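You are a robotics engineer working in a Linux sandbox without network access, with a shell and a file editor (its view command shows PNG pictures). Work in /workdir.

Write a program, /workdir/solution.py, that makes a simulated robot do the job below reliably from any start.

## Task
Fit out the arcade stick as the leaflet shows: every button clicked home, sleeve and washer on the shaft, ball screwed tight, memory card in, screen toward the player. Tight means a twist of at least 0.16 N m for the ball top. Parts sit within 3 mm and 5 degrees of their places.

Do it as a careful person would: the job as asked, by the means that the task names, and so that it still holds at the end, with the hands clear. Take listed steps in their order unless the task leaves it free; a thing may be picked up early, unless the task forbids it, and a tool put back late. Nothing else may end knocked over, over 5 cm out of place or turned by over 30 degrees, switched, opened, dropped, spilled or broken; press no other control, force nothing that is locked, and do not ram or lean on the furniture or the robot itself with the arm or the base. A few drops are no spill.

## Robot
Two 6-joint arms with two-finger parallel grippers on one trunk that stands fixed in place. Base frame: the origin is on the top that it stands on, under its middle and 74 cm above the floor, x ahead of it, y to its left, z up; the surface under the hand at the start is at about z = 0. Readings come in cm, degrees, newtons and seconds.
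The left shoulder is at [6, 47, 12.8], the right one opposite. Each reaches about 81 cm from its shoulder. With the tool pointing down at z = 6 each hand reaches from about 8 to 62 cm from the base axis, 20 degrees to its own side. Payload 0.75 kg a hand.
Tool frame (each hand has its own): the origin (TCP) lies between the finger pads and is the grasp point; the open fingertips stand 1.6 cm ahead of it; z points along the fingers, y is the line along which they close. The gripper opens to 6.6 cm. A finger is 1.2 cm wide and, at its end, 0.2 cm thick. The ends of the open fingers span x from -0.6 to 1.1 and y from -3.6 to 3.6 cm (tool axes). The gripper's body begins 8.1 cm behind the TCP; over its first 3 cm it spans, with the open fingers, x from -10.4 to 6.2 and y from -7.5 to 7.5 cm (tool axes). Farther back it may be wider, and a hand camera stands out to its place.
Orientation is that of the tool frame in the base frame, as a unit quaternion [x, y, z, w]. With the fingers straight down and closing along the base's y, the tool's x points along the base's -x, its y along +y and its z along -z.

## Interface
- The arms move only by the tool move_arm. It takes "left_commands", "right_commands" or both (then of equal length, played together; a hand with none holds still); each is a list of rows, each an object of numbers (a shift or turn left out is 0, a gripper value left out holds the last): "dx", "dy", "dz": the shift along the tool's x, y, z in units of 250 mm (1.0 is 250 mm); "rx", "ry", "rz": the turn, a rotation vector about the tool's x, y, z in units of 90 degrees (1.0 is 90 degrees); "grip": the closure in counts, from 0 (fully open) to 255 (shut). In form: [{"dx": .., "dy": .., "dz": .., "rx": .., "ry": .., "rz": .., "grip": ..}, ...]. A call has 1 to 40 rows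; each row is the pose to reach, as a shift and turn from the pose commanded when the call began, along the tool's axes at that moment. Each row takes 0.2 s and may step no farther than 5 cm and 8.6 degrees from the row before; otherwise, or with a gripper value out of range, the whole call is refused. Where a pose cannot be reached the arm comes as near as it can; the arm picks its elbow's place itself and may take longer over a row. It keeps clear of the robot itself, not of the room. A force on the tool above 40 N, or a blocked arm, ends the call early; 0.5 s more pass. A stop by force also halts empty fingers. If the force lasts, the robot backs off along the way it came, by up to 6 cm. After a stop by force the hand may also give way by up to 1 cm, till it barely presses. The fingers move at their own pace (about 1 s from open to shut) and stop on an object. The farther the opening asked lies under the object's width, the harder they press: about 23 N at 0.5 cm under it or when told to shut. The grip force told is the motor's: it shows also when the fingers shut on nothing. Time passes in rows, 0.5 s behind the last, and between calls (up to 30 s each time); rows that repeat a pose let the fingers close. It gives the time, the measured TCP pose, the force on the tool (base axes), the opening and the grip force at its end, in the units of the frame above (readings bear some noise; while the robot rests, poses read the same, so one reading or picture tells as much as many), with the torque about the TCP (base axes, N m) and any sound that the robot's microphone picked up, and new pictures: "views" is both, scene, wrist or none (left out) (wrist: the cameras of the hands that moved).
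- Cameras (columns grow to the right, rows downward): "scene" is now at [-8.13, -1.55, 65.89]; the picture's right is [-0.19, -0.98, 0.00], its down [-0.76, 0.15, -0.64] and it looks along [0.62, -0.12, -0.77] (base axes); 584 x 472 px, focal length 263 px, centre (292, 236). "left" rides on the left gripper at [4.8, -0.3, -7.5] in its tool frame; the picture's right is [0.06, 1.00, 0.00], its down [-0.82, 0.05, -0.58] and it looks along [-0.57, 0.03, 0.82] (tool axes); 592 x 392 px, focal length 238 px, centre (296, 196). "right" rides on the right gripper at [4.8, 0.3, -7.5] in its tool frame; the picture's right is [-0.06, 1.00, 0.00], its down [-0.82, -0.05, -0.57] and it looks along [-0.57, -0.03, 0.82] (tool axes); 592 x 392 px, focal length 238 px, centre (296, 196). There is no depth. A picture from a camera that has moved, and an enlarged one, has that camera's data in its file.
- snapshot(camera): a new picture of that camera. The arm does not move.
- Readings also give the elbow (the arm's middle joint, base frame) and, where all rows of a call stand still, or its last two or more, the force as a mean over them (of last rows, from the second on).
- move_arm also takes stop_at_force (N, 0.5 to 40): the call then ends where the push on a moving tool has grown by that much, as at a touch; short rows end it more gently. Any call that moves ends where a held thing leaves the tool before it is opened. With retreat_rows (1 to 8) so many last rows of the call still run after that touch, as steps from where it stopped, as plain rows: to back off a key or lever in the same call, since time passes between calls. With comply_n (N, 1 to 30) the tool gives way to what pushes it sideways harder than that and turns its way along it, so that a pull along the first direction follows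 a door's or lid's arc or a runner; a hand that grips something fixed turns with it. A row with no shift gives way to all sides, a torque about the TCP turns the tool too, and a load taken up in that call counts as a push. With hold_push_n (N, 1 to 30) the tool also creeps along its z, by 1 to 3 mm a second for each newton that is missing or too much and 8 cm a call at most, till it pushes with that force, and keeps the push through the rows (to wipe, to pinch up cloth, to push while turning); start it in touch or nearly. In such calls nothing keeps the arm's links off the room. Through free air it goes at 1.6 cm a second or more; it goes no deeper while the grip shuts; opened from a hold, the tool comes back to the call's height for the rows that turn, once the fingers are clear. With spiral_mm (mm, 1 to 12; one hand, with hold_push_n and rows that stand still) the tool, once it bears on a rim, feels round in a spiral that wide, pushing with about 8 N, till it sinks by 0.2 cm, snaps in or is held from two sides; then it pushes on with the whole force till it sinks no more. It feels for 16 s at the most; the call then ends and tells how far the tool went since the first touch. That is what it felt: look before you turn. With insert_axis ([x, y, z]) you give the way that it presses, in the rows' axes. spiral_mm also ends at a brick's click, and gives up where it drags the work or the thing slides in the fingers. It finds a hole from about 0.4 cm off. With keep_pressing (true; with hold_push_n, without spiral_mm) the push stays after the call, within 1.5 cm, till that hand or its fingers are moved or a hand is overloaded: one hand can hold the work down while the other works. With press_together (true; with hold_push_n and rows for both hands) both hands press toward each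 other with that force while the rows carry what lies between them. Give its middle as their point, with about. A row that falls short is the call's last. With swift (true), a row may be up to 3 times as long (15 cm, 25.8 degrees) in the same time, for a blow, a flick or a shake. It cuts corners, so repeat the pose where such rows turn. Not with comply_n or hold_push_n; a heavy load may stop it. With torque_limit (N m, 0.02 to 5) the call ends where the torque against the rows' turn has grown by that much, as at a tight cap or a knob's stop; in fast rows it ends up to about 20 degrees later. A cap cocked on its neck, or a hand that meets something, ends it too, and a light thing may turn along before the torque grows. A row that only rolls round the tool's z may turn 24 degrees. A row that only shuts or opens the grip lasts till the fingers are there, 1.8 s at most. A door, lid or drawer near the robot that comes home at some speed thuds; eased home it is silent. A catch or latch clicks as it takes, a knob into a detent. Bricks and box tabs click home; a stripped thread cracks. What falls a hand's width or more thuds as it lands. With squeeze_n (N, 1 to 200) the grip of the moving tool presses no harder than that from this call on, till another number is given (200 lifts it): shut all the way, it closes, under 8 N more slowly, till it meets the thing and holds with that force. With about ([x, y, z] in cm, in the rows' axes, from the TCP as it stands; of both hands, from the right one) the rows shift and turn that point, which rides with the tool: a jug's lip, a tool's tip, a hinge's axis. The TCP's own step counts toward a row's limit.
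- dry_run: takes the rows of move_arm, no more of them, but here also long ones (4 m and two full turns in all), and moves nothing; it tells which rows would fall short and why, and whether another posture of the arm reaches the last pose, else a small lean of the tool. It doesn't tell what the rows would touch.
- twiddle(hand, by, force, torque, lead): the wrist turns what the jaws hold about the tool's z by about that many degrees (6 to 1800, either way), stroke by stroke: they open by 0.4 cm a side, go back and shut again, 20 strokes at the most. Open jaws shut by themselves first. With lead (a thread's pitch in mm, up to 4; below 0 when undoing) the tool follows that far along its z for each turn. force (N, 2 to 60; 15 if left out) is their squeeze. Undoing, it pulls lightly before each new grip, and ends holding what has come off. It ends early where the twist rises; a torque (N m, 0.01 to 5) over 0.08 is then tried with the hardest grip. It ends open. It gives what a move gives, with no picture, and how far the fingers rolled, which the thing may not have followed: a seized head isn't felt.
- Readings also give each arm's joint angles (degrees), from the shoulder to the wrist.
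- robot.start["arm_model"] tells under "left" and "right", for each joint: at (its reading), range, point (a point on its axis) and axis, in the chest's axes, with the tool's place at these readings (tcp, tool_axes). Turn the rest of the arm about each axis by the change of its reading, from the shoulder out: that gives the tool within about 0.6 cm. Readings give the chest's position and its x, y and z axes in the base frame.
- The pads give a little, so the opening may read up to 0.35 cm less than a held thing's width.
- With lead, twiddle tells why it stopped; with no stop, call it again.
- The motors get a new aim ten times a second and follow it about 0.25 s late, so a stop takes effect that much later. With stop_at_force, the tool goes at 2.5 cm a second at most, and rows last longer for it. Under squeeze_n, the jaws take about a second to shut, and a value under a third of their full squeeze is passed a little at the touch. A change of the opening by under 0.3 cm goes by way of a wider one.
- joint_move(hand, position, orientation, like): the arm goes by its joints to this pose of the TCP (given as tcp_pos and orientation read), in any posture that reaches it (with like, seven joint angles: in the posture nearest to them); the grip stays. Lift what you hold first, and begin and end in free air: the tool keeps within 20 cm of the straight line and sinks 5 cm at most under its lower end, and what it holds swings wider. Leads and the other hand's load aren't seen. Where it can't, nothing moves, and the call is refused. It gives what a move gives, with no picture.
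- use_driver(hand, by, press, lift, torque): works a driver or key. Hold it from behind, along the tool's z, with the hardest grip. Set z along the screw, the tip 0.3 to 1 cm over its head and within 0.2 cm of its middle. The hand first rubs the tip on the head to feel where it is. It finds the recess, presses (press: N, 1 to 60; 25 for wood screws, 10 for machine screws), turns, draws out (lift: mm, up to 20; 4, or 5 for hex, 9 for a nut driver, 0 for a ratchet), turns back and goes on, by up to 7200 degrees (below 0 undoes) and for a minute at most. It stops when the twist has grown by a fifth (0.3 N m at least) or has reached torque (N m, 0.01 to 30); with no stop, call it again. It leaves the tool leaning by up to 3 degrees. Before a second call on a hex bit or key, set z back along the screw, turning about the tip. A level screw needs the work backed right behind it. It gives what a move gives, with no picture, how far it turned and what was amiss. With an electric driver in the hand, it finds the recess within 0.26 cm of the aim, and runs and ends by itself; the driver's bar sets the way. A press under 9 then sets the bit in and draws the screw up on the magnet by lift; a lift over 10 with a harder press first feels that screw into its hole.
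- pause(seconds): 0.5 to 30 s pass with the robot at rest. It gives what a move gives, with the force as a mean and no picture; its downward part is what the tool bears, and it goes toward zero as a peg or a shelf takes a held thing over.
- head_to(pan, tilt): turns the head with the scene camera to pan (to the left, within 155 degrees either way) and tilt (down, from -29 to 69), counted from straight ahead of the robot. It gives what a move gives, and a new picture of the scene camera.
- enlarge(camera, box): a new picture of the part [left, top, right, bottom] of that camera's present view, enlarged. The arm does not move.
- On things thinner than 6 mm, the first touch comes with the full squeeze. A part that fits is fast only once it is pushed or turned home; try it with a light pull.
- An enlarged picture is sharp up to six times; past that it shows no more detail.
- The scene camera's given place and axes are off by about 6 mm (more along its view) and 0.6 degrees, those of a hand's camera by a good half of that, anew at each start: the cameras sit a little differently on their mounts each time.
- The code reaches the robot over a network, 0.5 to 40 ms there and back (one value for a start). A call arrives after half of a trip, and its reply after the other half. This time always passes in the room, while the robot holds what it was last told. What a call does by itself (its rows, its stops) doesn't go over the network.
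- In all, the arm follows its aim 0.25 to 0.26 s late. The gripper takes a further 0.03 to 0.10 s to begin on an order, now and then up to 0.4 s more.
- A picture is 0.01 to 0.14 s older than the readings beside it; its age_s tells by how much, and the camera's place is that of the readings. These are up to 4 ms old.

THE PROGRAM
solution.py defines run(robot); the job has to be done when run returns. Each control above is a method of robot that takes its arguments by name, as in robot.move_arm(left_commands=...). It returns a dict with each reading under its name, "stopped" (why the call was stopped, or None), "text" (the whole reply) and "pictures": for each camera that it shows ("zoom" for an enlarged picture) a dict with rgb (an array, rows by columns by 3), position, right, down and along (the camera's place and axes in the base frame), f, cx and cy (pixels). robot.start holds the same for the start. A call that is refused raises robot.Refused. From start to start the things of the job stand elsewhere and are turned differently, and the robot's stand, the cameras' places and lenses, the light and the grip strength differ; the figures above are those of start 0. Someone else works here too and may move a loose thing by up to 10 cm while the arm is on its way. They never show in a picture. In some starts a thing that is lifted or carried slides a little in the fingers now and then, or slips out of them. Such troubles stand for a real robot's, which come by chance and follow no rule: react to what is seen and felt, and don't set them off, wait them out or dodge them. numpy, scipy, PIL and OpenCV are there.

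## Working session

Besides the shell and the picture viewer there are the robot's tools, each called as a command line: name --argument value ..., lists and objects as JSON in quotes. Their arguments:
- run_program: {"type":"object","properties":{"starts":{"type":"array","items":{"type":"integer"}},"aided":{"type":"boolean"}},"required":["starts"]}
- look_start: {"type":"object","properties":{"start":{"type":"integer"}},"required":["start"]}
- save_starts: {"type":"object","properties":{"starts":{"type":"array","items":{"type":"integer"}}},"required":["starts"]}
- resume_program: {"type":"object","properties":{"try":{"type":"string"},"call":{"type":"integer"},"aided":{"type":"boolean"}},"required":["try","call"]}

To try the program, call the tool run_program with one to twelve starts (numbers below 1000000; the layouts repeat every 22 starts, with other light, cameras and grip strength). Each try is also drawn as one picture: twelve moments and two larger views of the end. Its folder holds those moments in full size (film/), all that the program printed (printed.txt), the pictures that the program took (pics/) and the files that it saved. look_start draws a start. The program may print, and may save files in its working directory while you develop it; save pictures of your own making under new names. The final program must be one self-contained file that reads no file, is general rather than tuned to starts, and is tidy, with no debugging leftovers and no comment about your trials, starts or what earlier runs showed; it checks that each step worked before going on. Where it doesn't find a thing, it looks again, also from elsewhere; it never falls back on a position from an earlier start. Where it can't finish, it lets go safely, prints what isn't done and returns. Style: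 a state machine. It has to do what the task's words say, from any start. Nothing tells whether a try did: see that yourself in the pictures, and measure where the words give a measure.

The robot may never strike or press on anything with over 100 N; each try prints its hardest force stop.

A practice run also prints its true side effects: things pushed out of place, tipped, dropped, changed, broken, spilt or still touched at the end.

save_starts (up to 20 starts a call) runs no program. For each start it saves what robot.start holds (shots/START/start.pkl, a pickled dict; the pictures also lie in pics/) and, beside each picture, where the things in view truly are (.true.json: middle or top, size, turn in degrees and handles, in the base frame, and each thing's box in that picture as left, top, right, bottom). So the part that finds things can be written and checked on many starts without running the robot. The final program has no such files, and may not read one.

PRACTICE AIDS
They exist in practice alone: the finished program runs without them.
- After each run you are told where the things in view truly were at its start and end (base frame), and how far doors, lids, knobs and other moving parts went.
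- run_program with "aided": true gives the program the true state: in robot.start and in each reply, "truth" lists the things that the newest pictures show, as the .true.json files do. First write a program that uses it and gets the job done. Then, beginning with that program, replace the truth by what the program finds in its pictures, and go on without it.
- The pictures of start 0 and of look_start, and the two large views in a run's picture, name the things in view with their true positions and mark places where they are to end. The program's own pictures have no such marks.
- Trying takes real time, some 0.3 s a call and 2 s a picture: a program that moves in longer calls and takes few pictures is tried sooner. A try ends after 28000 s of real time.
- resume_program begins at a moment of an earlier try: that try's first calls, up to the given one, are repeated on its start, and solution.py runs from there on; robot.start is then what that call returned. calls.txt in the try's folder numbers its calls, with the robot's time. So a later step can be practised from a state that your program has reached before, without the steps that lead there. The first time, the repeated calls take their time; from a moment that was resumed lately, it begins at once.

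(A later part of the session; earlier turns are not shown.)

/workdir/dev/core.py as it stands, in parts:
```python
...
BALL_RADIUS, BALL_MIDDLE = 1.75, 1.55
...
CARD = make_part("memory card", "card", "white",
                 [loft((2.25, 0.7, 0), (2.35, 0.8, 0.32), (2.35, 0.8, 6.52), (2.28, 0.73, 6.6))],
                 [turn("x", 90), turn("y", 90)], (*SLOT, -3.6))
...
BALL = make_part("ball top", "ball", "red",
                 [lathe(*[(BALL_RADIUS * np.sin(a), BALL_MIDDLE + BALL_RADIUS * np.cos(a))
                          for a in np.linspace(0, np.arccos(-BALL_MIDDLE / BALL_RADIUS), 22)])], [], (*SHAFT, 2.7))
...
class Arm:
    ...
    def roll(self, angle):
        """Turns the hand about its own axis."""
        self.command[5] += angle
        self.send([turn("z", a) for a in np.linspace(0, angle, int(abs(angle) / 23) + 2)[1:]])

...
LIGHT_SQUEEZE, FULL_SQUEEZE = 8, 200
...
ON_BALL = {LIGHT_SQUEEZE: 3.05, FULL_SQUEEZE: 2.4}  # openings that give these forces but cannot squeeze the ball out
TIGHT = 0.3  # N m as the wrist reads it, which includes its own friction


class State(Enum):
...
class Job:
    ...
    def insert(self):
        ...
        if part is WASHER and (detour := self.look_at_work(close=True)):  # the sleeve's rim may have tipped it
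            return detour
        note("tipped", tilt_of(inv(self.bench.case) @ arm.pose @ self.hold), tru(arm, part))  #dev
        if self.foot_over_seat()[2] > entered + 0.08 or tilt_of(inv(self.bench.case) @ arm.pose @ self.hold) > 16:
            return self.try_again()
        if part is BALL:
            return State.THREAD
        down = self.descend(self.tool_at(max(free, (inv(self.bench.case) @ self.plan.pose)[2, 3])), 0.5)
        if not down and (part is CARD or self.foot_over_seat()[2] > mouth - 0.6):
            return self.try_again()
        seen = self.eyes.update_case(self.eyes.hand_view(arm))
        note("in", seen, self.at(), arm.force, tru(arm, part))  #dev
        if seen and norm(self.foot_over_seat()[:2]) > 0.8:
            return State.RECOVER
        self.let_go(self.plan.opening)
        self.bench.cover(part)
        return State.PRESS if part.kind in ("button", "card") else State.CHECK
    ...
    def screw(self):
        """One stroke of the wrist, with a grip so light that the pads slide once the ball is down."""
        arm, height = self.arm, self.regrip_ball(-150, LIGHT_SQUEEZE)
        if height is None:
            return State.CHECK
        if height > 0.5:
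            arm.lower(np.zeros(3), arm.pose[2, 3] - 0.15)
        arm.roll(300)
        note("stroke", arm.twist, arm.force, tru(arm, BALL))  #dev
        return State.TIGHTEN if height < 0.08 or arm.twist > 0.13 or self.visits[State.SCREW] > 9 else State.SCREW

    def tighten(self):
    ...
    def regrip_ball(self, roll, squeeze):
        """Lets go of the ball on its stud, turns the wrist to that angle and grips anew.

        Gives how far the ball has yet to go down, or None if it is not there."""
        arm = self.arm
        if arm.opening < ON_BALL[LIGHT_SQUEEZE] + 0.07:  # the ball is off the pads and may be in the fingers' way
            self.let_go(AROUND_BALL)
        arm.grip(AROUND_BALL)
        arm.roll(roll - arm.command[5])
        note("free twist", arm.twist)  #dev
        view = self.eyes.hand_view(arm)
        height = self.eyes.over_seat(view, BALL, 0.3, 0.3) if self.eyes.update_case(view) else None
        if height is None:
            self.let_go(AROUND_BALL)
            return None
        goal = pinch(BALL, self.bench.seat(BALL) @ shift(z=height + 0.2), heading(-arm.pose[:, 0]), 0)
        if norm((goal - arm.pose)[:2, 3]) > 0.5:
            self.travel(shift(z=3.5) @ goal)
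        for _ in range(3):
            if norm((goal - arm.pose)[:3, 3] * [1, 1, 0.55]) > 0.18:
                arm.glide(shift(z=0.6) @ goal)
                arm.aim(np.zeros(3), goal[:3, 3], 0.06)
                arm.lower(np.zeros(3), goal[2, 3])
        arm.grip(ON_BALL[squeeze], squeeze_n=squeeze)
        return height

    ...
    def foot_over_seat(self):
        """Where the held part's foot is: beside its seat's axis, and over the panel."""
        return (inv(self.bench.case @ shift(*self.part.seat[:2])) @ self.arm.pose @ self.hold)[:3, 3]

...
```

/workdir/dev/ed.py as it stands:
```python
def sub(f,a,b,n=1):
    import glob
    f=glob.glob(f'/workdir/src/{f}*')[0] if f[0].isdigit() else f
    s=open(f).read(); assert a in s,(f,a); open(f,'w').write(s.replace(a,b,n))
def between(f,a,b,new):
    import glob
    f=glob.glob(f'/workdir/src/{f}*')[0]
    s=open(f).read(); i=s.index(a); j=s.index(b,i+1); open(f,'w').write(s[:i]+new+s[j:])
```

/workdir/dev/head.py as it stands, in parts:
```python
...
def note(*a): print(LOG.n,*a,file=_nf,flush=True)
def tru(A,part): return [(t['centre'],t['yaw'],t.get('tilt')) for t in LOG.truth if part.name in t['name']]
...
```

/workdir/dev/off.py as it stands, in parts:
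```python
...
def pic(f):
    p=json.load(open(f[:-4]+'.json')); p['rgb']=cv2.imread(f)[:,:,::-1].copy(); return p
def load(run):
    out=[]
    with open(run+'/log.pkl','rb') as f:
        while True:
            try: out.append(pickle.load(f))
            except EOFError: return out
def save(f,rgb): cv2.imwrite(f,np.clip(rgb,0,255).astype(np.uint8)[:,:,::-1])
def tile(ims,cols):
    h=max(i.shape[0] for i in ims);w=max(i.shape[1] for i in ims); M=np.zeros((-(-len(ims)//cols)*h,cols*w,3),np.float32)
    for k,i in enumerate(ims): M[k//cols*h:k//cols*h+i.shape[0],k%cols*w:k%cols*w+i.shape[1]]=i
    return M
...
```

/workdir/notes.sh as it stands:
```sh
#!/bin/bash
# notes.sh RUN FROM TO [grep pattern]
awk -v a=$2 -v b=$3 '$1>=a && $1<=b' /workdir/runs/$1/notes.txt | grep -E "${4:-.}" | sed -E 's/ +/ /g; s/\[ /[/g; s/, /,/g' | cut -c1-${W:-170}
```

```bash
cd /workdir && cat > dev/calls.py <<'E'
from off import *
run,a,b=sys.argv[1],int(sys.argv[2]),int(sys.argv[3]); s=sys.argv[4] if len(sys.argv)>4 else 'right'
for n,name,kw,r in load('runs/'+run):
    if a<=n<=b and f'{s}_tcp_pos' in r:
        rows=kw.get(f'{s}_commands',[])
        print(n,name[:4],len(rows),[round(x['grip']) for x in rows if 'grip' in x],kw.get('squeeze_n',''),r['clock'],r[f'{s}_tcp_pos'],'F',r[f'{s}_force'],'T',r[f'{s}_ft_torque'],'w',r[f'{s}_grip_width'],'g',r[f'{s}_grasp_force'],'j6',r[f'{s}_joint angles'][-1],r['stopped'] or '',[l for l in r['text'].splitlines() if l.startswith('heard')] or '')
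E
./py dev/calls.py 044_start92 500 571; ls runs/044_start92/my | tail -12
```

```text
500 move 3 []  732.5 [30.26, -4.11, 10.95] F [0.6, 1.2, 0.7] T [-0.05, -0.02, -0.07] w 4.68 g 0.0 j6 -149.9  
501 move 9 []  734.8 [30.23, -4.17, 10.38] F [-1.6, -1.2, -1.2] T [0.09, -0.09, 0.02] w 4.68 g 0.1 j6 -149.9  
502 move 2 [137] 8 735.7 [30.16, -4.14, 10.38] F [-0.3, -0.9, -1.4] T [0.1, -0.07, 0.03] w 3.5 g 0.7 j6 -149.9  
503 move 14 []  739.0 [30.2, -4.14, 10.35] F [0.1, 0.4, -0.1] T [0.09, 0.0, 0.04] w 3.39 g 6.6 j6 149.4  
504 move 2 [73]  739.9 [30.17, -4.15, 10.37] F [-0.7, -1.6, -1.5] T [0.09, -0.08, -0.01] w 4.68 g 0.1 j6 149.4  
505 move 14 []  743.4 [30.18, -4.1, 10.47] F [-1.0, -1.3, -0.7] T [0.02, -0.01, -0.01] w 4.68 g 0.1 j6 -149.8  
507 move 2 [137] 8 744.9 [30.2, -4.1, 10.56] F [-1.2, -2.4, -0.6] T [0.05, -0.07, 0.02] w 3.5 g 0.1 j6 -149.9  
508 move 14 []  748.2 [30.22, -4.13, 10.54] F [1.2, 1.3, -0.4] T [-0.03, 0.17, 0.03] w 3.39 g 6.6 j6 149.3  
509 move 2 [73]  749.1 [30.25, -4.15, 10.55] F [-0.2, -1.6, -1.2] T [0.07, -0.06, 0.01] w 4.68 g 0.1 j6 149.5  
510 move 14 []  752.4 [30.16, -4.14, 10.57] F [0.0, -1.5, -1.8] T [-0.01, 0.03, 0.02] w 4.68 g 0.1 j6 -149.3  
512 move 3 []  754.1 [30.15, -4.16, 10.74] F [0.2, 1.7, -0.2] T [-0.03, -0.04, -0.01] w 4.68 g 0.1 j6 -149.1  
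513 move 9 []  756.6 [30.13, -4.23, 10.24] F [-0.4, -0.6, -0.2] T [0.01, 0.01, -0.01] w 4.68 g 0.2 j6 -149.1  
514 move 2 [137] 8 757.8 [30.04, -4.19, 10.23] F [0.1, 0.9, 0.7] T [-0.09, 0.05, -0.04] w 3.39 g 4.6 j6 -149.0  
515 move 14 []  761.1 [30.15, -4.28, 10.21] F [0.0, 0.1, 0.3] T [0.06, 0.02, 0.05] w 3.33 g 6.6 j6 150.0  
516 move 2 [73]  762.0 [30.19, -4.29, 10.2] F [3.0, 3.1, 0.5] T [-0.07, 0.11, -0.02] w 4.73 g 0.1 j6 150.4  
517 move 8 []  764.2 [30.18, -4.28, 10.21] F [0.7, 2.4, 0.5] T [0.01, 0.01, 0.01] w 4.73 g 0.0 j6 -29.6  
519 move 2 [162] 200 765.6 [30.14, -4.3, 10.23] F [0.2, 1.0, -0.2] T [-0.06, 0.08, 0.01] w 3.28 g 20.0 j6 -29.7  
520 move 1 []  766.3 [30.14, -4.3, 10.23] F [1.0, -0.7, -0.2] T [0.04, 0.07, 0.02] w 3.28 g 19.4 j6 -27.4  
521 move 1 []  767.0 [30.13, -4.3, 10.23] F [-0.7, -0.6, -0.4] T [0.05, 0.12, 0.03] w 3.28 g 19.6 j6 -24.9  
522 move 1 []  767.8 [30.12, -4.3, 10.23] F [0.1, -1.5, 0.2] T [0.07, 0.24, 0.02] w 3.28 g 19.5 j6 -22.5  
523 move 1 []  768.5 [30.12, -4.3, 10.23] F [0.6, -0.2, -0.5] T [0.07, 0.3, 0.04] w 3.28 g 20.0 j6 -19.8  
524 move 1 []  769.2 [30.11, -4.3, 10.23] F [0.1, -0.1, -0.1] T [0.07, 0.29, 0.06] w 3.28 g 19.9 j6 -17.5  
525 move 1 []  769.9 [30.1, -4.3, 10.23] F [-0.5, -1.0, 0.3] T [0.06, 0.28, 0.04] w 3.28 g 19.6 j6 -15.1  
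526 move 1 []  770.6 [30.1, -4.29, 10.22] F [-0.6, -0.6, -0.3] T [0.05, 0.31, 0.04] w 3.28 g 19.7 j6 -12.3  
527 move 1 []  771.3 [30.09, -4.28, 10.22] F [-0.5, 0.1, -0.3] T [0.04, 0.29, 0.09] w 3.28 g 20.1 j6 -10.0  
528 move 1 []  772.0 [30.09, -4.28, 10.22] F [-0.5, -0.1, 0.8] T [0.04, 0.29, 0.06] w 3.28 g 19.8 j6 -7.4  
529 move 1 []  772.8 [30.08, -4.28, 10.22] F [-0.3, -0.3, 0.0] T [0.08, 0.28, 0.06] w 3.28 g 19.4 j6 -5.0  
530 move 1 []  773.5 [30.07, -4.27, 10.22] F [0.9, 1.0, 0.0] T [0.07, 0.22, 0.04] w 3.28 g 19.9 j6 -2.5  
531 move 1 []  774.2 [30.07, -4.27, 10.22] F [1.0, 3.7, 1.4] T [-0.02, 0.17, 0.02] w 3.28 g 19.6 j6 -0.1  
532 move 1 []  774.9 [30.06, -4.27, 10.21] F [1.4, 4.2, 0.2] T [0.03, 0.23, 0.07] w 3.28 g 19.1 j6 2.8  
533 move 1 []  775.6 [30.06, -4.27, 10.21] F [1.7, 3.5, 1.2] T [0.02, 0.22, 0.04] w 3.28 g 20.0 j6 5.2  
534 move 1 []  776.4 [30.05, -4.26, 10.21] F [0.7, 3.2, -0.2] T [-0.02, 0.17, 0.03] w 3.28 g 19.7 j6 7.7  
535 move 1 []  777.1 [30.05, -4.26, 10.21] F [1.2, 3.4, 0.5] T [0.02, 0.19, 0.01] w 3.28 g 19.4 j6 10.1  
536 move 2 [73]  778.0 [30.03, -4.23, 10.18] F [1.2, 2.2, 1.6] T [-0.12, -0.02, -0.03] w 4.68 g 0.1 j6 10.2  
537 move 7 []  779.9 [30.06, -4.26, 10.19] F [2.3, 4.3, 1.6] T [-0.11, 0.08, 0.01] w 4.68 g 0.0 j6 -149.2  
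539 move 2 [137] 8 781.5 [30.03, -4.24, 10.17] F [1.3, 2.8, 0.0] T [-0.09, 0.06, 0.01] w 3.5 g 0.1 j6 -149.1  
540 move 14 []  784.8 [29.82, -3.7, 10.3] F [1.7, 6.9, -0.7] T [0.14, -0.03, 0.05] w 3.14 g 1.8 j6 149.8  
541 move 2 [73]  785.7 [29.82, -3.89, 10.33] F [-1.1, -3.1, -1.0] T [-0.03, 0.0, -0.03] w 4.65 g 0.1 j6 150.0  
542 move 8 []  787.8 [29.43, -3.97, 10.35] F [-8.1, -13.2, 6.7] T [0.16, -0.18, -0.52] w 4.48 g 0.1 j6 -27.4  
544 move 2 [73]  789.2 [29.34, -3.96, 10.39] F [-2.1, -3.7, 3.5] T [0.09, -0.14, -0.12] w 4.59 g 0.0 j6 -27.3  
545 move 8 []  791.4 [29.35, -3.87, 13.67] F [0.2, 2.8, 0.4] T [-0.03, -0.03, -0.02] w 4.65 g 0.0 j6 -27.1  
546 move 2 [0]  792.3 [29.32, -3.91, 13.69] F [-1.2, -4.1, -1.5] T [0.11, -0.08, 0.01] w 6.55 g 0.1 j6 -27.1  
548 move 10 []  795.4 [33.04, -2.2, 13.86] F [-0.2, -0.4, -0.5] T [-0.05, 0.0, 0.03] w 6.55 g 0.0 j6 -3.0  
549 move 2 [73]  796.3 [33.02, -2.16, 13.86] F [-0.3, -0.9, -0.2] T [0.04, -0.02, -0.02] w 5.35 g 0.0 j6 -3.0  
550 move 7 []  798.3 [33.02, -2.21, 13.88] F [-1.7, -1.1, -1.6] T [-0.01, 0.03, -0.02] w 4.65 g 0.0 j6 -149.3  
552 move 7 []  800.6 [32.95, -2.16, 10.64] F [-2.2, -3.2, -1.5] T [0.08, -0.07, 0.04] w 4.65 g 0.1 j6 -149.3  
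553 move 1 []  801.4 [32.98, -2.12, 10.65] F [0.1, 0.3, 0.1] T [-0.08, 0.04, 0.02] w 4.65 g 0.0 j6 -149.3  
554 move 9 []  803.7 [32.92, -2.13, 10.17] F [-1.7, -1.9, -0.9] T [0.11, -0.06, -0.02] w 4.65 g 0.0 j6 -149.3  
555 move 2 [137] 8 804.6 [32.87, -2.12, 10.17] F [1.6, 2.4, 0.2] T [-0.1, 0.01, -0.01] w 3.5 g 0.6 j6 -149.3  
556 move 14 []  807.9 [33.56, -3.1, 10.15] F [-2.2, -12.2, 6.8] T [0.0, 0.13, 0.33] w 3.25 g 2.4 j6 148.7  
557 move 2 [73]  808.8 [33.47, -2.85, 10.12] F [1.8, 4.9, 1.4] T [0.03, 0.02, 0.0] w 4.73 g 0.1 j6 148.9  
558 move 8 []  811.0 [33.81, -2.79, 10.29] F [4.0, 4.5, 1.0] T [0.13, -0.04, -0.06] w 4.7 g 0.1 j6 -29.0  
560 move 9 []  813.8 [29.06, -3.04, 13.68] F [0.4, 2.7, 1.1] T [-0.12, 0.04, -0.02] w 4.73 g 0.1 j6 -24.4  
561 move 7 []  815.8 [29.05, -3.09, 10.94] F [-2.4, -3.1, -0.9] T [0.09, -0.09, 0.01] w 4.73 g 0.2 j6 -24.7  
562 move 1 []  816.5 [29.09, -3.02, 11.09] F [-1.4, -2.9, -1.4] T [0.07, -0.11, -0.02] w 4.73 g 0.1 j6 -24.7  
563 move 9 []  818.8 [29.07, -3.06, 10.04] F [1.5, 2.5, 0.1] T [-0.04, -0.01, -0.04] w 4.73 g 0.0 j6 -24.7  
564 move 2 [162] 200 819.7 [29.09, -3.07, 10.04] F [1.8, 3.0, 2.8] T [-0.12, 0.11, 0.03] w 3.33 g 20.7 j6 -24.7  
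565 move 1 []  820.4 [29.09, -3.05, 10.04] F [0.3, 1.1, -0.1] T [-0.04, 0.11, 0.39] w 3.33 g 20.2 j6 -23.8  
566 move 1 []  821.1 [29.09, -3.03, 10.04] F [2.9, 3.0, 1.2] T [-0.12, 0.01, 0.41] w 3.33 g 21.0 j6 -21.7  
567 move 1 []  822.1 [29.1, -2.98, 10.03] F [2.2, 3.1, -0.2] T [0.04, -0.01, 0.4] w 3.33 g 21.0 j6 -18.9  
568 move 2 [73]  823.0 [29.08, -2.98, 10.04] F [-0.4, -1.1, 0.0] T [0.09, -0.07, 0.04] w 4.73 g 0.0 j6 -18.5  
569 move 8 []  825.1 [29.06, -2.99, 13.48] F [0.4, 0.0, -0.2] T [-0.03, -0.02, -0.02] w 4.73 g 0.0 j6 -18.6  
570 move 8 []  827.4 [27.57, -5.59, 14.09] F [1.9, 3.5, 0.6] T [-0.15, 0.08, 0.0] w 4.73 g 0.0 j6 0.4  
0538_right.json
0538_right.png
0543_right.json
0543_right.png
0547_right.json
0547_right.png
0551_right.json
0551_right.png
0559_right.json
0559_right.png
0571_right.json
0571_right.png
```

```bash
cd /workdir && rm -f /tmp/m?.png; cat > /tmp/a.py <<'E'
from off import *
ims=[pic(f'runs/044_start92/my/{n:04d}_right.png')['rgb'] for n in (518,538,543,547,551,559)]
save('/tmp/m1.png',tile(ims,2))
E
./py /tmp/a.py
```

```text
(no output)
```

View /tmp/m1.png

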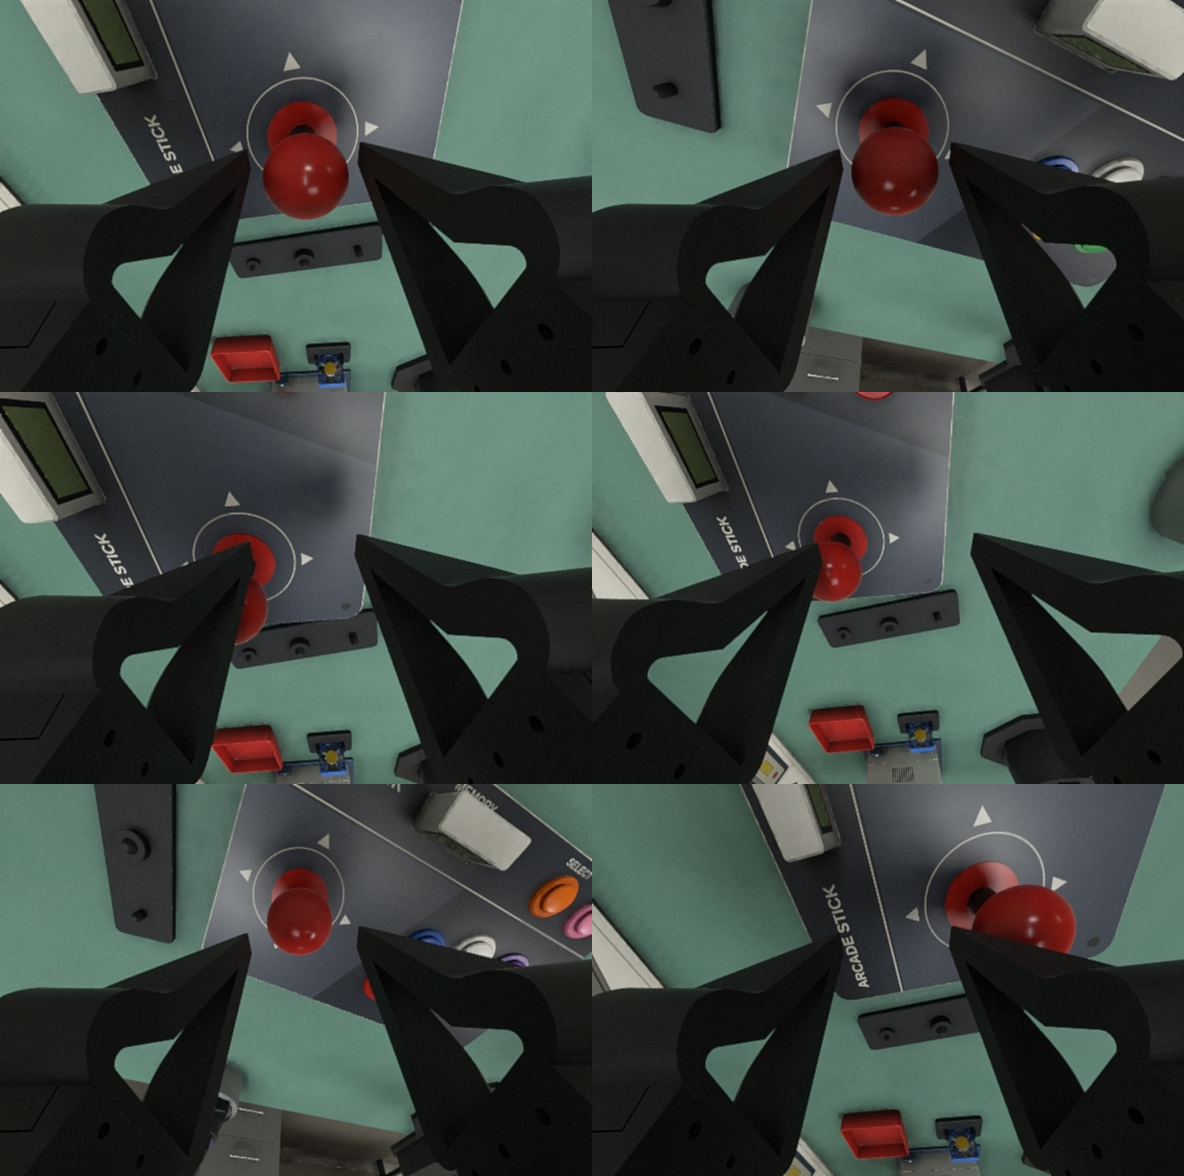

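```bash
cd /workdir && grep -l torque_limit runs/*/solution.py | tr '\n' ' '; echo; for r in $(grep -l torque_limit runs/*/solution.py); do d=$(dirname $r); echo $d; grep -h torque_limit $r | cut -c1-160; grep -ih "torque\|twist" $d/printed.txt $d/notes.txt 2>/dev/null| head -8 | cut -c1-220; done | head -70; grep -h " stroke" runs/04[14]*/notes.txt | grep -v first | awk '{printf "%.2f ",$3}' | fold -w 200
```

```text
runs/018_start5/solution.py runs/019_start5/solution.py runs/021_start3/solution.py runs/021_start5/solution.py runs/022_start5/solution.py runs/023_start5/solution.py runs/024_start1/solution.py runs/024_start3/solution.py runs/024_start5/solution.py runs/024_start7/solution.py runs/025_start5/solution.py runs/026_start5/solution.py runs/027_start0/solution.py runs/027_start10/solution.py runs/027_start2/solution.py runs/027_start29/solution.py runs/027_start4/solution.py runs/027_start6/solution.py runs/027_start8/solution.py runs/027_start9/solution.py runs/028_start0/solution.py runs/029_start0/solution.py 
runs/018_start5
        roll(A,150-A.command[5],12 if k==0 else 23,torque_limit=0.12); stop=A.reply['stopped']
runs/019_start5
        roll(A,150-A.command[5],12 if k==0 else 23,torque_limit=0.12); stop=A.reply['stopped']
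76 rolled 7 [-0.34  0.01  2.81  0.81  0.53] [0.3 2.2 2. ] [-0.12, 0.02, -0.16] 0.0 stopped in row 14 (right hand): the torque grew by the amount asked; the commanded pose is now the measured one [([26.3, -4.6, 9.7], -44.
runs/021_start3
        free = self.arm.roll(300, torque_limit=0.12)
runs/021_start5
        free = self.arm.roll(300, torque_limit=0.12)
runs/022_start5
        free = self.arm.roll(300, torque_limit=0.12)
runs/023_start5
        free = self.arm.roll(300, torque_limit=0.12)
runs/024_start1
        free = self.arm.roll(300, torque_limit=0.12)
runs/024_start3
        free = self.arm.roll(300, torque_limit=0.12)
runs/024_start5
        free = self.arm.roll(300, torque_limit=0.12)
runs/024_start7
        free = self.arm.roll(300, torque_limit=0.12)
runs/025_start5
        free = self.arm.roll(300, torque_limit=0.12)
runs/026_start5
        free = self.arm.roll(300, torque_limit=0.12)
69 free twist -0.008849101535397728
75 free twist 0.06113558055730861
81 free twist -0.007958275438087907
87 free twist 0.030108533555925205
93 free twist 0.0025999139750527652
99 free twist -0.0017693082004936068
105 free twist -0.0017757239309827459
111 free twist 0.02620406717097612
runs/027_start0
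        free = self.arm.roll(300, torque_limit=0.12)
558 free twist 0.0209129758001952
565 free twist 0.011113121954539814
571 free twist 0.03254640583030297
591 twists [ 0.03  0.06  0.03  0.03 -0.01  0.08  0.03  0.05  0.03  0.06  0.03  0.07  0.04  0.07  0.03  0.02]  [([35.2, -18.3, 10.2], 8.0, 0)]
593 free twist 0.010654988362389003
599 free twist 0.09816045742785752
619 twists [0.02 0.   0.02 0.06 0.04 0.06 0.03 0.03 0.05 0.07 0.06 0.05 0.02 0.06 0.01 0.02]  [([35.3, -18.0, 10.1], -97.0, 0)]
621 free twist 0.04070851351243336
runs/027_start10
        free = self.arm.roll(300, torque_limit=0.12)
runs/027_start2
        free = self.arm.roll(300, torque_limit=0.12)
402 free twist 0.01158233002443158
408 free twist -0.009328334189624947
414 free twist -0.0017679542537985971
420 free twist 0.016686752168374234
426 free twist -0.009153347127677654
432 free twist -0.017449728946513778
437 free twist -0.010433625820555785
443 free twist -0.002885943662535787
runs/027_start29
        free = self.arm.roll(300, torque_limit=0.12)
534 free twist 0.024220492684756782
540 free twist 0.010688482643504684
546 free twist 0.019287417144432967
551 free twist -0.012352573061182055
557 free twist 0.022371521594445342
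563 free twist 0.015130169142388595
568 free twist -0.015534833577412458
573 free twist -0.0019578831642596568
runs/027_start4
        free = self.arm.roll(300, torque_limit=0.12)
443 free twist 0.016295552444701572
449 free twist 0.03586677222370495
454 free twist 0.02054236406122561
0.06 0.01 0.02 0.05 0.02 0.02 0.21 -0.02 0.05 0.05 0.04 0.06 0.02 0.06 0.05 0.05 0.01 0.05 0.08 0.01 0.19 0.04 -0.01 0.03 0.02 0.03 0.03 0.13 0.04 0.05 0.04 0.04 0.04 -0.00 0.17 0.03 0.05 0.04 0.02 0.
07 0.03 0.16 0.04 0.03 0.02 0.04 0.05 0.08 0.16 0.06 -0.01 0.05 0.05 -0.00 0.03 0.25 0.02 0.05 0.02 0.04 0.06 0.03 0.17 0.04 0.04 0.01 0.05 0.04 0.03 0.11 0.06 0.05 0.01 0.05 0.01 0.04 0.07 -0.03 0.01
 0.01 0.14 0.01 0.05 0.03 0.04 0.04 0.01 0.17 0.05 0.06 0.02 0.05 0.05 0.07 0.11 0.07 0.07 0.00 0.01 0.02 0.06 0.13 0.03 0.03 0.03 0.02 0.01 0.04 0.16 0.02 0.06 0.05 0.03 0.02 0.02 0.26 0.05 0.04 0.05
 0.04 0.02 0.03 0.12 -0.02 0.05 0.08 0.04 0.04 0.05 0.05 0.34 0.02 0.05 0.05 0.03 0.03 0.04 0.14 0.06 0.08 0.04 0.01 0.04 0.05 0.14 0.01 0.06 0.05 -0.01 0.03 0.02 0.13 0.02 0.04 0.09 0.05 0.05 0.04 0.
16 0.04 -0.00 0.02 0.09 0.03 0.06 0.20 
```

```bash
cd /workdir && cat > /tmp/a.py <<'E'
from off import *
for run in sorted(glob.glob('runs/01[89]*')+glob.glob('runs/02*')):
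    if not os.path.exists(run+'/log.pkl'): continue
    out=[]
    for n,name,kw,r in load(run):
        if kw and 'torque_limit' in kw:
            s='left' if 'left_commands' in kw else 'right'
            st=r['stopped']
            out.append(f"{n}:{'STOP'+st.split()[3] if st else ''} j{r[s+'_joint angles'][-1]:.0f} t{r[s+'_ft_torque'][2]:.2f} g{r[s+'_grasp_force']:.0f}")
    if out: print(run[5:],' | '.join(out))
E
./py /tmp/a.py; grep -n -A14 "def roll" runs/029_start0/solution.py
```

```text
018_start5 30: j149 t0.10 g23 | 36: j149 t0.03 g7
019_start5 30: j149 t0.10 g23 | 38: j149 t0.04 g6 | 46: j149 t0.06 g7 | 52: j149 t0.04 g6 | 58: j149 t0.05 g7 | 64: j149 t0.03 g6 | 70: j149 t0.02 g6 | 76:STOP14 j120 t-0.16 g7
026_start5 73: j150 t0.04 g7 | 79: j150 t0.04 g7 | 85: j150 t0.06 g7 | 91: j150 t0.04 g6 | 97: j150 t0.04 g7 | 103: j150 t0.04 g6 | 109:STOP14 j136 t-0.09 g7
027_start0 563: j149 t0.02 g6 | 569:STOP4 j-81 t-0.07 g7 | 597:STOP5 j-72 t-0.07 g4 | 625: j148 t0.04 g7 | 631:STOP5 j-77 t-0.08 g6 | 660:STOP4 j-89 t-0.09 g5 | 688: j148 t0.06 g6 | 694: j149 t0.05 g6 | 700: j148 t0.05 g6 | 706:STOP14 j103 t-0.12 g7
027_start2 406: j149 t0.04 g6 | 412: j150 t0.03 g6 | 418: j150 t0.06 g9 | 424: j150 t0.04 g9 | 430: j150 t0.08 g8 | 435: j150 t0.04 g8 | 441:STOP14 j102 t-0.13 g7
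027_start29 538: j-150 t0.03 g8 | 544: j-150 t0.00 g6 | 549: j-150 t0.03 g7 | 555: j-150 t0.03 g8 | 561: j-150 t0.02 g5 | 566: j-150 t0.03 g6 | 571:STOP14 j-128 t-0.15 g6
027_start4 447: j150 t0.02 g7 | 452: j150 t0.03 g7 | 457: j150 t0.05 g7 | 462: j150 t0.04 g6 | 468: j150 t0.04 g7 | 474: j150 t0.02 g7 | 479:STOP14 j110 t-0.10 g8
027_start8 423: j150 t-0.02 g6 | 429: j149 t0.03 g7 | 435: j150 t0.04 g7 | 441: j150 t0.05 g8 | 447: j149 t0.03 g6 | 453: j150 t0.06 g8 | 459:STOP14 j117 t-0.20 g8
839:    def roll(self, angle, **options):
840-        """Turns the hand about its own axis; False if that was cut short."""
841-        self.command[5] += angle
842-        return self.send([turn("z", a) for a in np.linspace(0, angle, int(abs(angle) / 23) + 2)[1:]], **options)
843-
844-    @staticmethod
845-    def lag(q, direction):
846-        """How far the joints stand from their commands while they move in these directions (-1 to 1)."""
847-        load = np.sin(np.radians(q[1] + 11))
848-        rising = np.array([-0.17, 0.6 * load ** 2, -0.08, -0.19, -0.25, -0.25])
849-        falling = np.array([0.17, 1.6 + 1.5 * load, 0.69, 0.16, 0.28, 0.25])
850-        return (rising + falling) / 2 + direction * (rising - falling) / 2
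851-
852-    def follow(self, path, **options):
853-        """Moves through true joint angles, leading each joint by its lag, and ends without strain."""
```

```bash
cd /workdir && cat > /tmp/a.py <<'E'
from ed import *
sub('70','''        arm.roll(300)
        note("stroke", arm.twist, arm.force, tru(arm, BALL))  #dev
        return State.TIGHTEN if height < 0.08 or arm.twist > 0.13 or self.visits[State.SCREW] > 9 else State.SCREW
''','''        steps = 1 if height > 0.33 else 14  # pads that slid far on a ball that is down would drag the case along
        for _ in range(steps):
            arm.roll(300 / steps)
            note("stroke", round(arm.twist, 3), arm.force, arm.opening, tru(arm, BALL))  #dev
            if arm.twist > DOWN or arm.opening < OFF_PADS:
                return State.TIGHTEN if steps > 1 else State.SCREW
        return State.TIGHTEN if height < 0 or self.visits[State.SCREW] > 9 else State.SCREW
''')
sub('70','''TIGHT = 0.3  # N m as the wrist reads it, which includes its own friction
''','''OFF_PADS = 3.26  # an opening under this tells that the ball has wandered off the pads
DOWN, TIGHT = 0.105, 0.3  # twists on the ball in N m as the wrist reads them, with its own friction
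''')
sub('70','''        if arm.opening < ON_BALL[LIGHT_SQUEEZE] + 0.07:  # the ball is off the pads and may be in the fingers' way
''','''        if arm.opening < OFF_PADS:  # the ball may be in the way of the turning fingers
''')
E
./py /tmp/a.py; for r in runs/044*; do grep -A3 "== SCREW" $r/notes.txt | grep over_seat | awk '{printf "%s ",$5}'; echo; done; cat > /tmp/a.py <<'E'
from off import *
for run in sorted(glob.glob('runs/04[134]*')):
    out=[]
    N={int(l.split()[0]) for l in open(run+'/notes.txt') if l.split()[1:2]==['stroke']}
    for n,name,kw,r in load(run):
        if n in N:
            s='left' if 'left_commands' in kw else 'right'
            out.append(f"{r[s+'_grip_width']:.2f}/{r[s+'_grasp_force']:.0f}")
    if out: print(run[5:],' '.join(out))
E
./py /tmp/a.py; W=150 ./notes.sh 044_start117 304 400
```

```text
0.52 0.45 0.36 0.28 0.18 0.12 0.03 
0.49 -0.02 0.33 0.25 0.17 0.1 -0. 
0.55 0.01 0.01 0.02 0.02 0.02 0.07 
-0.01 -0.02 -0.01 -0.01 -0.01 -0.02 -0.01 
0.51 0.44 0.36 0.28 0.19 0.1 0.03 
-0.03 -0.01 -0.01 0. -0.01 -0.01 -0. 
-0.02 -0.02 -0.02 -0.03 -0.03 -0.03 -0.03 -0.04 
-0.01 -0.01 -0.01 -0. -0.02 -0.02 -0.02 
-0.02 -0.02 -0.01 -0.02 -0.02 -0.02 -0.02 
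-0.02 -0.01 -0. -0.01 -0.01 0.14 -0. 
-0.03 -0.03 -0.04 -0.04 -0.03 -0.03 -0.03 
-0.01 -0.02 -0.01 -0.01 -0.01 -0.01 -0.01 
041_start53 3.42/5 3.39/5 3.38/6 3.39/7 3.39/6 3.38/5 3.46/6
041_start66 3.31/8 3.41/6 3.36/9 3.34/9 3.31/7 3.38/8 3.41/6
041_start67 3.33/7 3.33/8 3.33/7 3.38/9 3.33/8 3.30/8 3.33/9
041_start69 3.38/6 3.34/7 3.38/7 3.38/7 3.38/7 3.38/7 3.38/7
041_start70 3.30/7 3.30/7 3.32/8 3.19/6 3.34/8 3.30/7 3.41/6
041_start71 3.30/9 3.35/8 3.38/8 3.35/8 3.38/6 3.38/9 3.43/6
041_start72 3.25/8 3.30/7 3.30/8 3.33/9 3.33/8 3.30/8 3.38/6
041_start74 3.29/8 3.33/8 3.38/9 3.34/8 3.38/7 3.38/7 3.45/8
041_start75 3.30/8 3.38/8 3.36/6 3.36/6 3.38/7 3.38/7 3.40/6
041_start76 3.33/9 3.40/5 3.30/8 3.33/8 3.38/9 3.38/5 3.40/7
041_start95 3.13/5 3.29/6 3.25/8 3.10/5 3.35/8 3.10/9 3.32/7 0.00/25 0.00/0 3.35/8 3.44/6
043_start95 3.38/8 3.35/5 3.38/6 3.41/7 3.32/8 3.32/8 3.44/6
044_start117 3.43/4 3.36/7 3.33/6 3.40/7 3.38/5 3.36/7 3.36/7
044_start68 3.35/9 3.31/9 3.38/8 3.38/6 3.38/9 3.38/7 3.38/7
044_start88 3.40/6 3.36/9 3.36/8 3.38/6 3.39/6 3.38/9 3.44/7
044_start89 3.42/7 3.35/9 3.35/9 3.37/9 3.37/8 3.37/8 3.40/7
044_start90 3.38/7 3.42/7 3.38/6 3.34/7 3.38/7 3.38/7 3.46/8
044_start91 3.38/5 3.33/7 3.38/8 3.41/5 3.38/5 3.38/6 3.41/5
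044_start92 3.39/7 3.39/7 3.39/7 3.39/7 3.39/7 3.33/7 3.14/2 3.25/2
044_start93 3.36/6 3.36/7 3.39/6 3.36/7 3.36/7 3.36/7 3.42/7
044_start94 3.37/5 3.38/7 3.38/9 3.38/6 3.37/9 3.38/6 3.43/7
044_start96 3.33/7 3.33/7 3.40/7 3.40/7 3.37/6 3.37/7 3.43/8
044_start97 3.38/8 3.38/6 3.36/5 3.39/5 3.38/9 3.36/6 3.38/6
044_start98 3.37/7 3.37/7 3.40/5 3.40/7 3.40/7 3.33/7 3.37/8
304 over_seat [-0.02 0.03 -0.04 -0.17 -0.16] 0.97
304 check -0.04388868694674697 []
304 == CHOOSE memory card right 406.1
304 == EXAMINE memory card right 406.1
306 locate True 0.81 0.81 [4.53 -8.14 0. -0. -0. ] []
307 screen 0.97
307 screen 0.92
307 examined False -108 [0. 0. 1.] []
307 == CHOOSE memory card right 413.6
307 choose 10.5 right 8.6 [4.82 -8.23 6. 6.23 19.01]
307 == GRASP memory card right 413.6
310 locate True 0.66 0.66 [4.97 -8.33 0. -0. -0. ] []
312 locate False 0 0.86 [4.94 -8.3 0. -0. -0. ] []
320 gripped [0.05 0.12 -0. 0.17 -0.61] 4.6 4.77 hold [-1.7 -0.19 5.76 0.56 -19.47]
322 held [-2. -0.11 5.63 1.09 -22.4 ] 0.8 4.6
322 == CARRY memory card right 439.1
322 carry 2.0 [33.87 -10.67 7.7 1.31 22.51] [45.29 33.81 72.19 16.72 89.38 43.46]
324 held [-2.01 -0.14 5.66 1.33 -22.51] 0.81 4.6
324 == INSERT memory card right 443.4
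327 held [-1.95 -0.1 5.54 1.01 -22.57] 0.78 4.6
329 aimed [-0.08 0.14 1.02 0.27 0.43]
330 lowered [0.08 -0. -0.01 -0.76 -0.7 ] [-3.2 -3.9 -1.7] []
333 swept [-0.07 0.12 -0.04 0.27 0.21] [-2.1 -2.7 -1.4] []
336 swept [0.01 0.05 -0.04 0.38 0.23] [1.5 1.4 0. ] []
339 swept [-0.08 0.11 -0.05 0.38 0.23] [-1.1 -1.1 0.3] []
339 tipped 0.44443771879504146 []
339 == CARRY memory card right 483.2
339 carry 2.0 [33.87 -10.74 7.67 0.86 22.66] [45.31 34.04 71.87 16.51 89.87 43.72]
341 held [-2. -0.13 5.65 1.17 -22.46] 0.86 4.6
341 == INSERT memory card right 485.2
344 held [-1.95 -0.11 5.53 1.07 -22.52] 0.84 4.6
344 aimed [-0.02 0.08 0.61 0.09 -0.03]
345 lowered [0.13 0.04 -0. -0.38 -0.73] [-1.6 -3. -1.8] []
348 swept [-0.02 0.25 -0.13 0.68 0.43] [-0.4 -0.3 -0.8] []
351 swept [-0.15 0.12 0.01 0.56 0.65] [0.6 0.7 2.7] []
354 swept [-0.15 0.2 -0. 0.43 0.4 ] [3.7 3.6 6.7] []
354 tipped 0.5894337928293962 []
354 == CARRY memory card right 524.1
354 carry 2.0 [33.85 -10.73 7.67 0.97 22.6 ] [45.33 33.94 72.01 16.55 89.7 43.83]
356 held [-2. -0.13 5.65 1.19 -22.41] 0.83 4.6
356 == INSERT memory card right 526.2
359 held [-1.95 -0.11 5.53 1.05 -22.5 ] 0.83 4.6
364 aimed [-0.04 0.08 0.67 0.69 0.13]
365 lowered [0.04 0.02 -0.05 0.11 -0.69] [-1.8 -2. -1.6] []
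368 swept [-0.02 0.35 -0.28 0.58 0.05] [6. 3.9 2.6] []
368 tipped 0.5775982162713037 []
369 down 2.59 0.0 [0.8 -0.9 -1.6]
370 down 2.16 0.09 [2.8 2.5 0.9]
371 down 1.73 0.13 [0.3 -0.8 -2.5]
372 down 1.29 0.13 [1.8 2.5 0.3]
373 down 0.86 0.17 [0.1 0.5 -3.7]
374 down 0.43 0.39 [0.3 -0.5 -0.3]
374 == PUT_DOWN memory card right 556.1
376 held [-2.03 -0.11 5.7 0.9 -22.53] 0.81 4.6
378 down 1.18 0.07 [-0.4 -0.3 -0.8]
379 down 0.89 0.07 [-3. 0.2 -1.8]
380 down 0.59 0.06 [0.1 0. -0.5]
381 down 0.3 0.2 [2.5 -0.5 6.1]
382 down 0.0 0.47 [0.7 -0.7 9.6]
382 put [44.04 -48.09 -0.29 -1.04 -0.42] [-0.01 0.02 1. ]
384 == CHOOSE memory card right 574.0
384 == EXAMINE memory card right 574.0
386 locate True 0.97 0.89 [43.9 -48.14 -0.29 -1.04 -0.4 ] []
387 screen 0.13
387 examined True -91 [-0. 0. 1.] []
387 == CHOOSE memory card right 577.2
387 choose 0.6 right 0.5 [43.62 -47.81 6.1 0. -0. ]
387 == GRASP memory card right 577.2
389 locate True 0.91 0.91 [43.52 -47.95 0. -0. -0. ] []
391 locate False 0 0.83 [43.52 -47.95 0. -0. 0. ] []
394 gripped [-0.01 0.16 0.17 0.17 0.36] 1.5 1.67 hold [0.43 -0.05 6.27 0.36 0.17]
396 held [0.32 -0.1 6.48 1.22 1.77] 0.84 1.5
396 == CARRY memory card right 593.1
396 carry 0.3 [33.58 -10.62 8.11 1.37 1.28] [52.01 23.1 86.31 1.97 70.3 -36.63]
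398 held [0.35 -0.09 6.39 0.9 1.45] 0.78 1.5
398 == INSERT memory card right 598.4
```

```bash
cd /workdir && cat > /tmp/a.py <<'E'
from ed import *
sub('70','''            if arm.twist > DOWN or arm.opening < OFF_PADS:
                return State.TIGHTEN if steps > 1 else State.SCREW
''','''            if arm.twist > DOWN:
                return State.TIGHTEN
''')
sub('70','''OFF_PADS = 3.26  # an opening under this tells that the ball has wandered off the pads
''','')
sub('70','''        if arm.opening < OFF_PADS:  # the ball may be in the way of the turning fingers
''','''        if arm.opening < 2 * BALL_RADIUS - 0.23:  # the ball is off the pads and may be in the fingers' way
''')
sub('70','''        if not down and (part is CARD or self.foot_over_seat()[2] > mouth - 0.6):''','''        if not down and self.foot_over_seat()[2] > mouth - (2.2 if part is CARD else 0.6):''')
E
./py /tmp/a.py; grep -n "BALL_RADIUS =" src/*; W=150 ./notes.sh 044_start94 77 190; W=150 ./notes.sh 044_start96 310 345
```

```text
77 over_seat [-0.01 0.01 -0.02 -0.14 -0.02] 1.0
77 check -0.02179871589422344 []
77 == CHOOSE blue button right 114.9
77 choose 6.0 right 4.7 [18.85 -48.48 2.94 3.09 19.76]
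77 == GRASP blue button right 114.9
79 locate True 0.86 0.89 [18.27 -48.12 0. 0. -0. ] []
81 locate False 0 0.88 [18.26 -48.12 0. -0. 0. ] []
86 gripped [0.05 0.04 0.1 0.18 1.36] 3.2 3.35 hold [-0.6 -0.05 3.02 0.03 -21.37]
88 held [-0.55 -0.09 3.18 3.06 -19.91] 0.73 3.2
88 == CARRY blue button right 132.7
88 carry 1.4 [31.31 -18.2 7.77 -15.84 12.36] [49.18 23.5 88.84 -0.98 87.73 -11.25]
89 !! blocked stopped in row 17 (right hand): the held thing left the tool; the commanded pose is now the measured one 
89 == RECOVER blue button right 137.1
92 == SURVEY blue button right 138.9
99 survey True {'red bu': [40.6,-39.6,0.0],'yellow': [46.4,-36.6,0.0],'sleeve': [19.5,-18.6,0.0],'green ': [13.8,-25.6,0.0],'pink b': [34.2,-44.5,0.0]
99 == CHOOSE blue button right 143.2
99 choose 7.8 right 4.9 [28.25 -45.33 2.46 39.9 2.88]
99 == GRASP blue button right 143.2
101 locate True 0.87 0.93 [27.74 -42.12 1.5 85.68 7.41] []
103 locate False 0 0.68 [27.72 -42.03 1.46 84.23 6.51] []
108 gripped [0.04 -0.07 0.03 0.09 0.49] 3.09 3.35 hold [-1.41 0.02 2.48 0.26 -44.36]
110 held [-1.16 -0.02 2.28 0.46 -42.03] 0.72 3.09
110 == CARRY blue button right 175.4
110 carry 2.9 [32.01 -18.62 7.46 -28.49 30.91] [46.24 39.08 70.46 2.59 112.42 3.02]
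112 held [-1.18 -0.03 2.46 0.36 -42.87] 0.95 3.09
112 == INSERT blue button right 182.2
115 held [-1.22 -0.03 2.47 0.7 -43.43] 0.68 3.09
117 aimed [-0.11 0.02 0.63 0.86 0.41]
118 lowered [-0.02 -0.06 -0.26 0.01 -0.42] [-0.2 -1. 0.1] []
118 tipped 0.41516092774736074 []
119 in True [0. -0.02 -0.27 0. -0.42] [-0.2 -1. 0.1] []
121 == PRESS blue button right 192.4
123 over_seat [0.03 0.04 0.3 -0.05 0.09] 0.31
123 == CHECK blue button right 195.6
125 over_seat [0.02 0.04 0.29 0. 0.12] 0.31
125 check None []
125 == CHECK blue button right 197.2
127 over_seat [0.07 0.03 0.4 0.15 0.42] 0.53
127 check None []
127 == SURVEY blue button right 200.4
134 survey True {'red bu': [40.5,-39.5,0.0],'yellow': [46.3,-36.5,0.0],'sleeve': [19.4,-18.5,0.0],'green ': [13.7,-25.5,0.0],'pink b': [34.1,-44.5,0.0
134 == CHOOSE blue button right 206.1
134 choose 6.6 right 6.1 [30.84 -19.84 7.72 23.9 -18.14]
134 == GRASP blue button right 206.1
136 locate True 0.97 0.89 [31.13 -18.31 5.16 31.07 -16.71] []
138 locate False 0 0.98 [29.88 -20.46 8.04 38.51 -23.22] []
141 gripped [-0.09 -0.04 -0.06 -0.65 0.68] 3.15 3.35 hold [0.55 -0.06 -0.68 0.13 -15.87]
143 held [0.6 -0.02 -0.18 -0.65 -20.89] 0.62 3.15
143 == PUT_DOWN blue button right 230.5
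145 held [0.73 -0.03 -0.2 -0.51 -24.38] 0.72 3.15
147 down 1.44 0.28 [0. -0.5 2.1]
148 down 1.15 0.54 [-1.6 0. 7.7]
148 put [44.06 -49.99 3.85 0.57 -0.83] [0.01 0.01 -1. ]
150 == CHOOSE blue button right 245.9
150 choose 42.2 right 5.4 [44.46 -49.75 3.04 -26.29 44.87]
150 == GRASP blue button right 245.9
152 locate True 0.9 0.5 [44.73 -49.36 3.85 0.59 -0.81] []
154 locate False 0 0.86 [42.94 -50.3 0. -0. 0. ] []
158 gripped [0.08 0.12 0.02 0.17 -0.1 ] 3.09 3.35 hold [2.01 0.07 2.3 -0.09 51.83]
160 held [2.23 -0.02 1.77 0.5 51.52] 0.93 3.09
160 == PUT_DOWN blue button right 271.4
163 held [2.2 -0.02 1.81 0.4 49.78] 0.85 3.09
165 down 1.13 0.01 [-0.4 0.7 -1.5]
166 down 0.85 0.14 [-1.1 0.4 1.9]
167 down 0.57 0.4 [-1.8 -0.8 5.8]
167 put [44.1 -48.04 0.18 0.32 -0.46] [-0.01 -0.01 1. ]
169 == CHOOSE blue button right 299.0
169 choose 0.1 right 0.0 [44.34 -48.05 3.25 -0. -0. ]
169 == GRASP blue button right 299.0
172 locate True 0.97 0.97 [44.28 -48.03 0.18 0.31 -0.47] []
174 locate False 0 0.97 [44.29 -48.05 0. 0. -0. ] []
177 gripped [0.02 0.12 0.03 0.18 0.64] 3.18 3.35 hold [0.23 -0.13 3.1 0.17 -0.64]
179 held [0.24 -0.01 3.02 0.42 -0.32] 0.88 3.18
179 == CARRY blue button right 321.7
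179 carry 0.1 [31.51 -18.75 7.67 -0.2 0.49] [47.79 10.71 106.08 0.25 63.69 -27.82]
181 held [0.27 0. 2.97 -0.42 -0.65] 0.85 3.18
181 == INSERT blue button right 326.8
184 held [0.27 0. 2.94 -0.18 -0.82] 0.93 3.18
185 aimed [-0.1 0.06 0.77 0.26 0.2 ]
186 lowered [0.1 0.03 -0.37 -0.59 -1.15] [0.6 -1.1 -1.1] []
186 tipped 1.2935785441800376 []
187 down 0.0 -0.01 [0.1 -1.4 -0.7]
188 in True [0.02 0.09 -0.69 0.05 -0.1 ] [0.1 -1.4 -0.7] []
190 == PRESS blue button right 337.5
310 locate True 0.91 0.89 [13.81 -6.26 0. -0. -0. ] []
312 locate False 0 0.75 [13.81 -6.26 0. -0. 0. ] []
315 gripped [0.05 -0.02 0.13 -0.49 -0.25] 1.5 1.64 hold [0.17 0.08 6.23 -0.23 -0.49]
316 !! blocked stopped in row 7 (right hand): the held thing left the tool; the commanded pose is now the measured one 
316 == RECOVER memory card right 459.1
319 == SURVEY memory card right 460.8
326 survey True {'sleeve': [48.6,0.7,0.0],'ball t': [50.9,-9.2,-0.0],'washer': [36.1,9.3,0.8],'memory': [14.5,-6.3,0.0]}
326 == CHOOSE memory card right 467.1
326 == EXAMINE memory card right 467.1
328 locate True 0.89 0.88 [13.58 -6.4 0. 0. -0. ] []
329 screen 0.97
329 screen 0.9
329 examined False -89 [0. -0. 1.] []
331 locate True 0.97 0.97 [13.66 -6.37 0. -0. 0. ] []
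332 screen 0.24
332 examined True -89 [-0. 0. 1.] []
332 == CHOOSE memory card right 490.2
332 choose 1.3 right 0.4 [13.91 -6.37 6.1 0. -0. ]
332 == GRASP memory card right 490.2
334 locate True 0.98 0.98 [13.65 -6.43 0. -0. -0. ] []
336 locate False 0 0.89 [13.62 -6.44 0. -0. 0. ] []
340 gripped [0.02 -0.04 -0.02 -0.61 0.18] 4.59 4.77 hold [0.25 0.11 6.08 -0.61 -0.19]
342 held [0.16 0.07 6.18 -0.76 0.04] 0.81 4.59
342 == CARRY memory card right 505.6
342 carry 0.9 [39.84 -11.56 7.88 -0.75 -0.14] [46.55 30.15 75.11 -0.64 75.19 39.28]
344 held [0.17 0.08 6.2 -0.86 0.21] 0.91 4.59
344 == INSERT memory card right 509.8
```

```bash
cd /workdir && rm -f /tmp/m?.png; ls runs/044_start94/my | grep png | sed -n 20,50p | tr '\n' ' '; cat > /tmp/a.py <<'E'
from off import *
ims=[cv2.resize(pic(glob.glob(f'runs/044_start94/my/{n:04d}_*.png')[0])['rgb'],(592,392)) for n in (101,103,112,115,123,127)]
save('/tmp/m1.png',tile(ims,2))
E
./py /tmp/a.py; grep -n "BALL_RADIUS" src/[123]*
```

```text
0047_right.png 0049_right.png 0051_right.png 0056_right.png 0058_right.png 0060_right.png 0061_zoom.png 0065_right.png 0069_right.png 0077_right.png 0079_right.png 0081_right.png 0088_right.png 0092_right.png 0095_scene.png 0096_zoom.png 0097_zoom.png 0098_zoom.png 0099_zoom.png 0101_right.png 0103_right.png 0110_right.png 0112_right.png 0114_right.png 0115_zoom.png 0119_right.png 0123_right.png 0125_right.png 0127_right.png 0130_scene.png 0131_zoom.png src/30_parts.py:64:BALL_RADIUS, BALL_MIDDLE = 1.75, 1.55
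src/30_parts.py:72:                 [lathe(*[(BALL_RADIUS * np.sin(a), BALL_MIDDLE + BALL_RADIUS * np.cos(a))
src/30_parts.py:73:                          for a in np.linspace(0, np.arccos(-BALL_MIDDLE / BALL_RADIUS), 22)])], [], (*SHAFT, 2.7))
```

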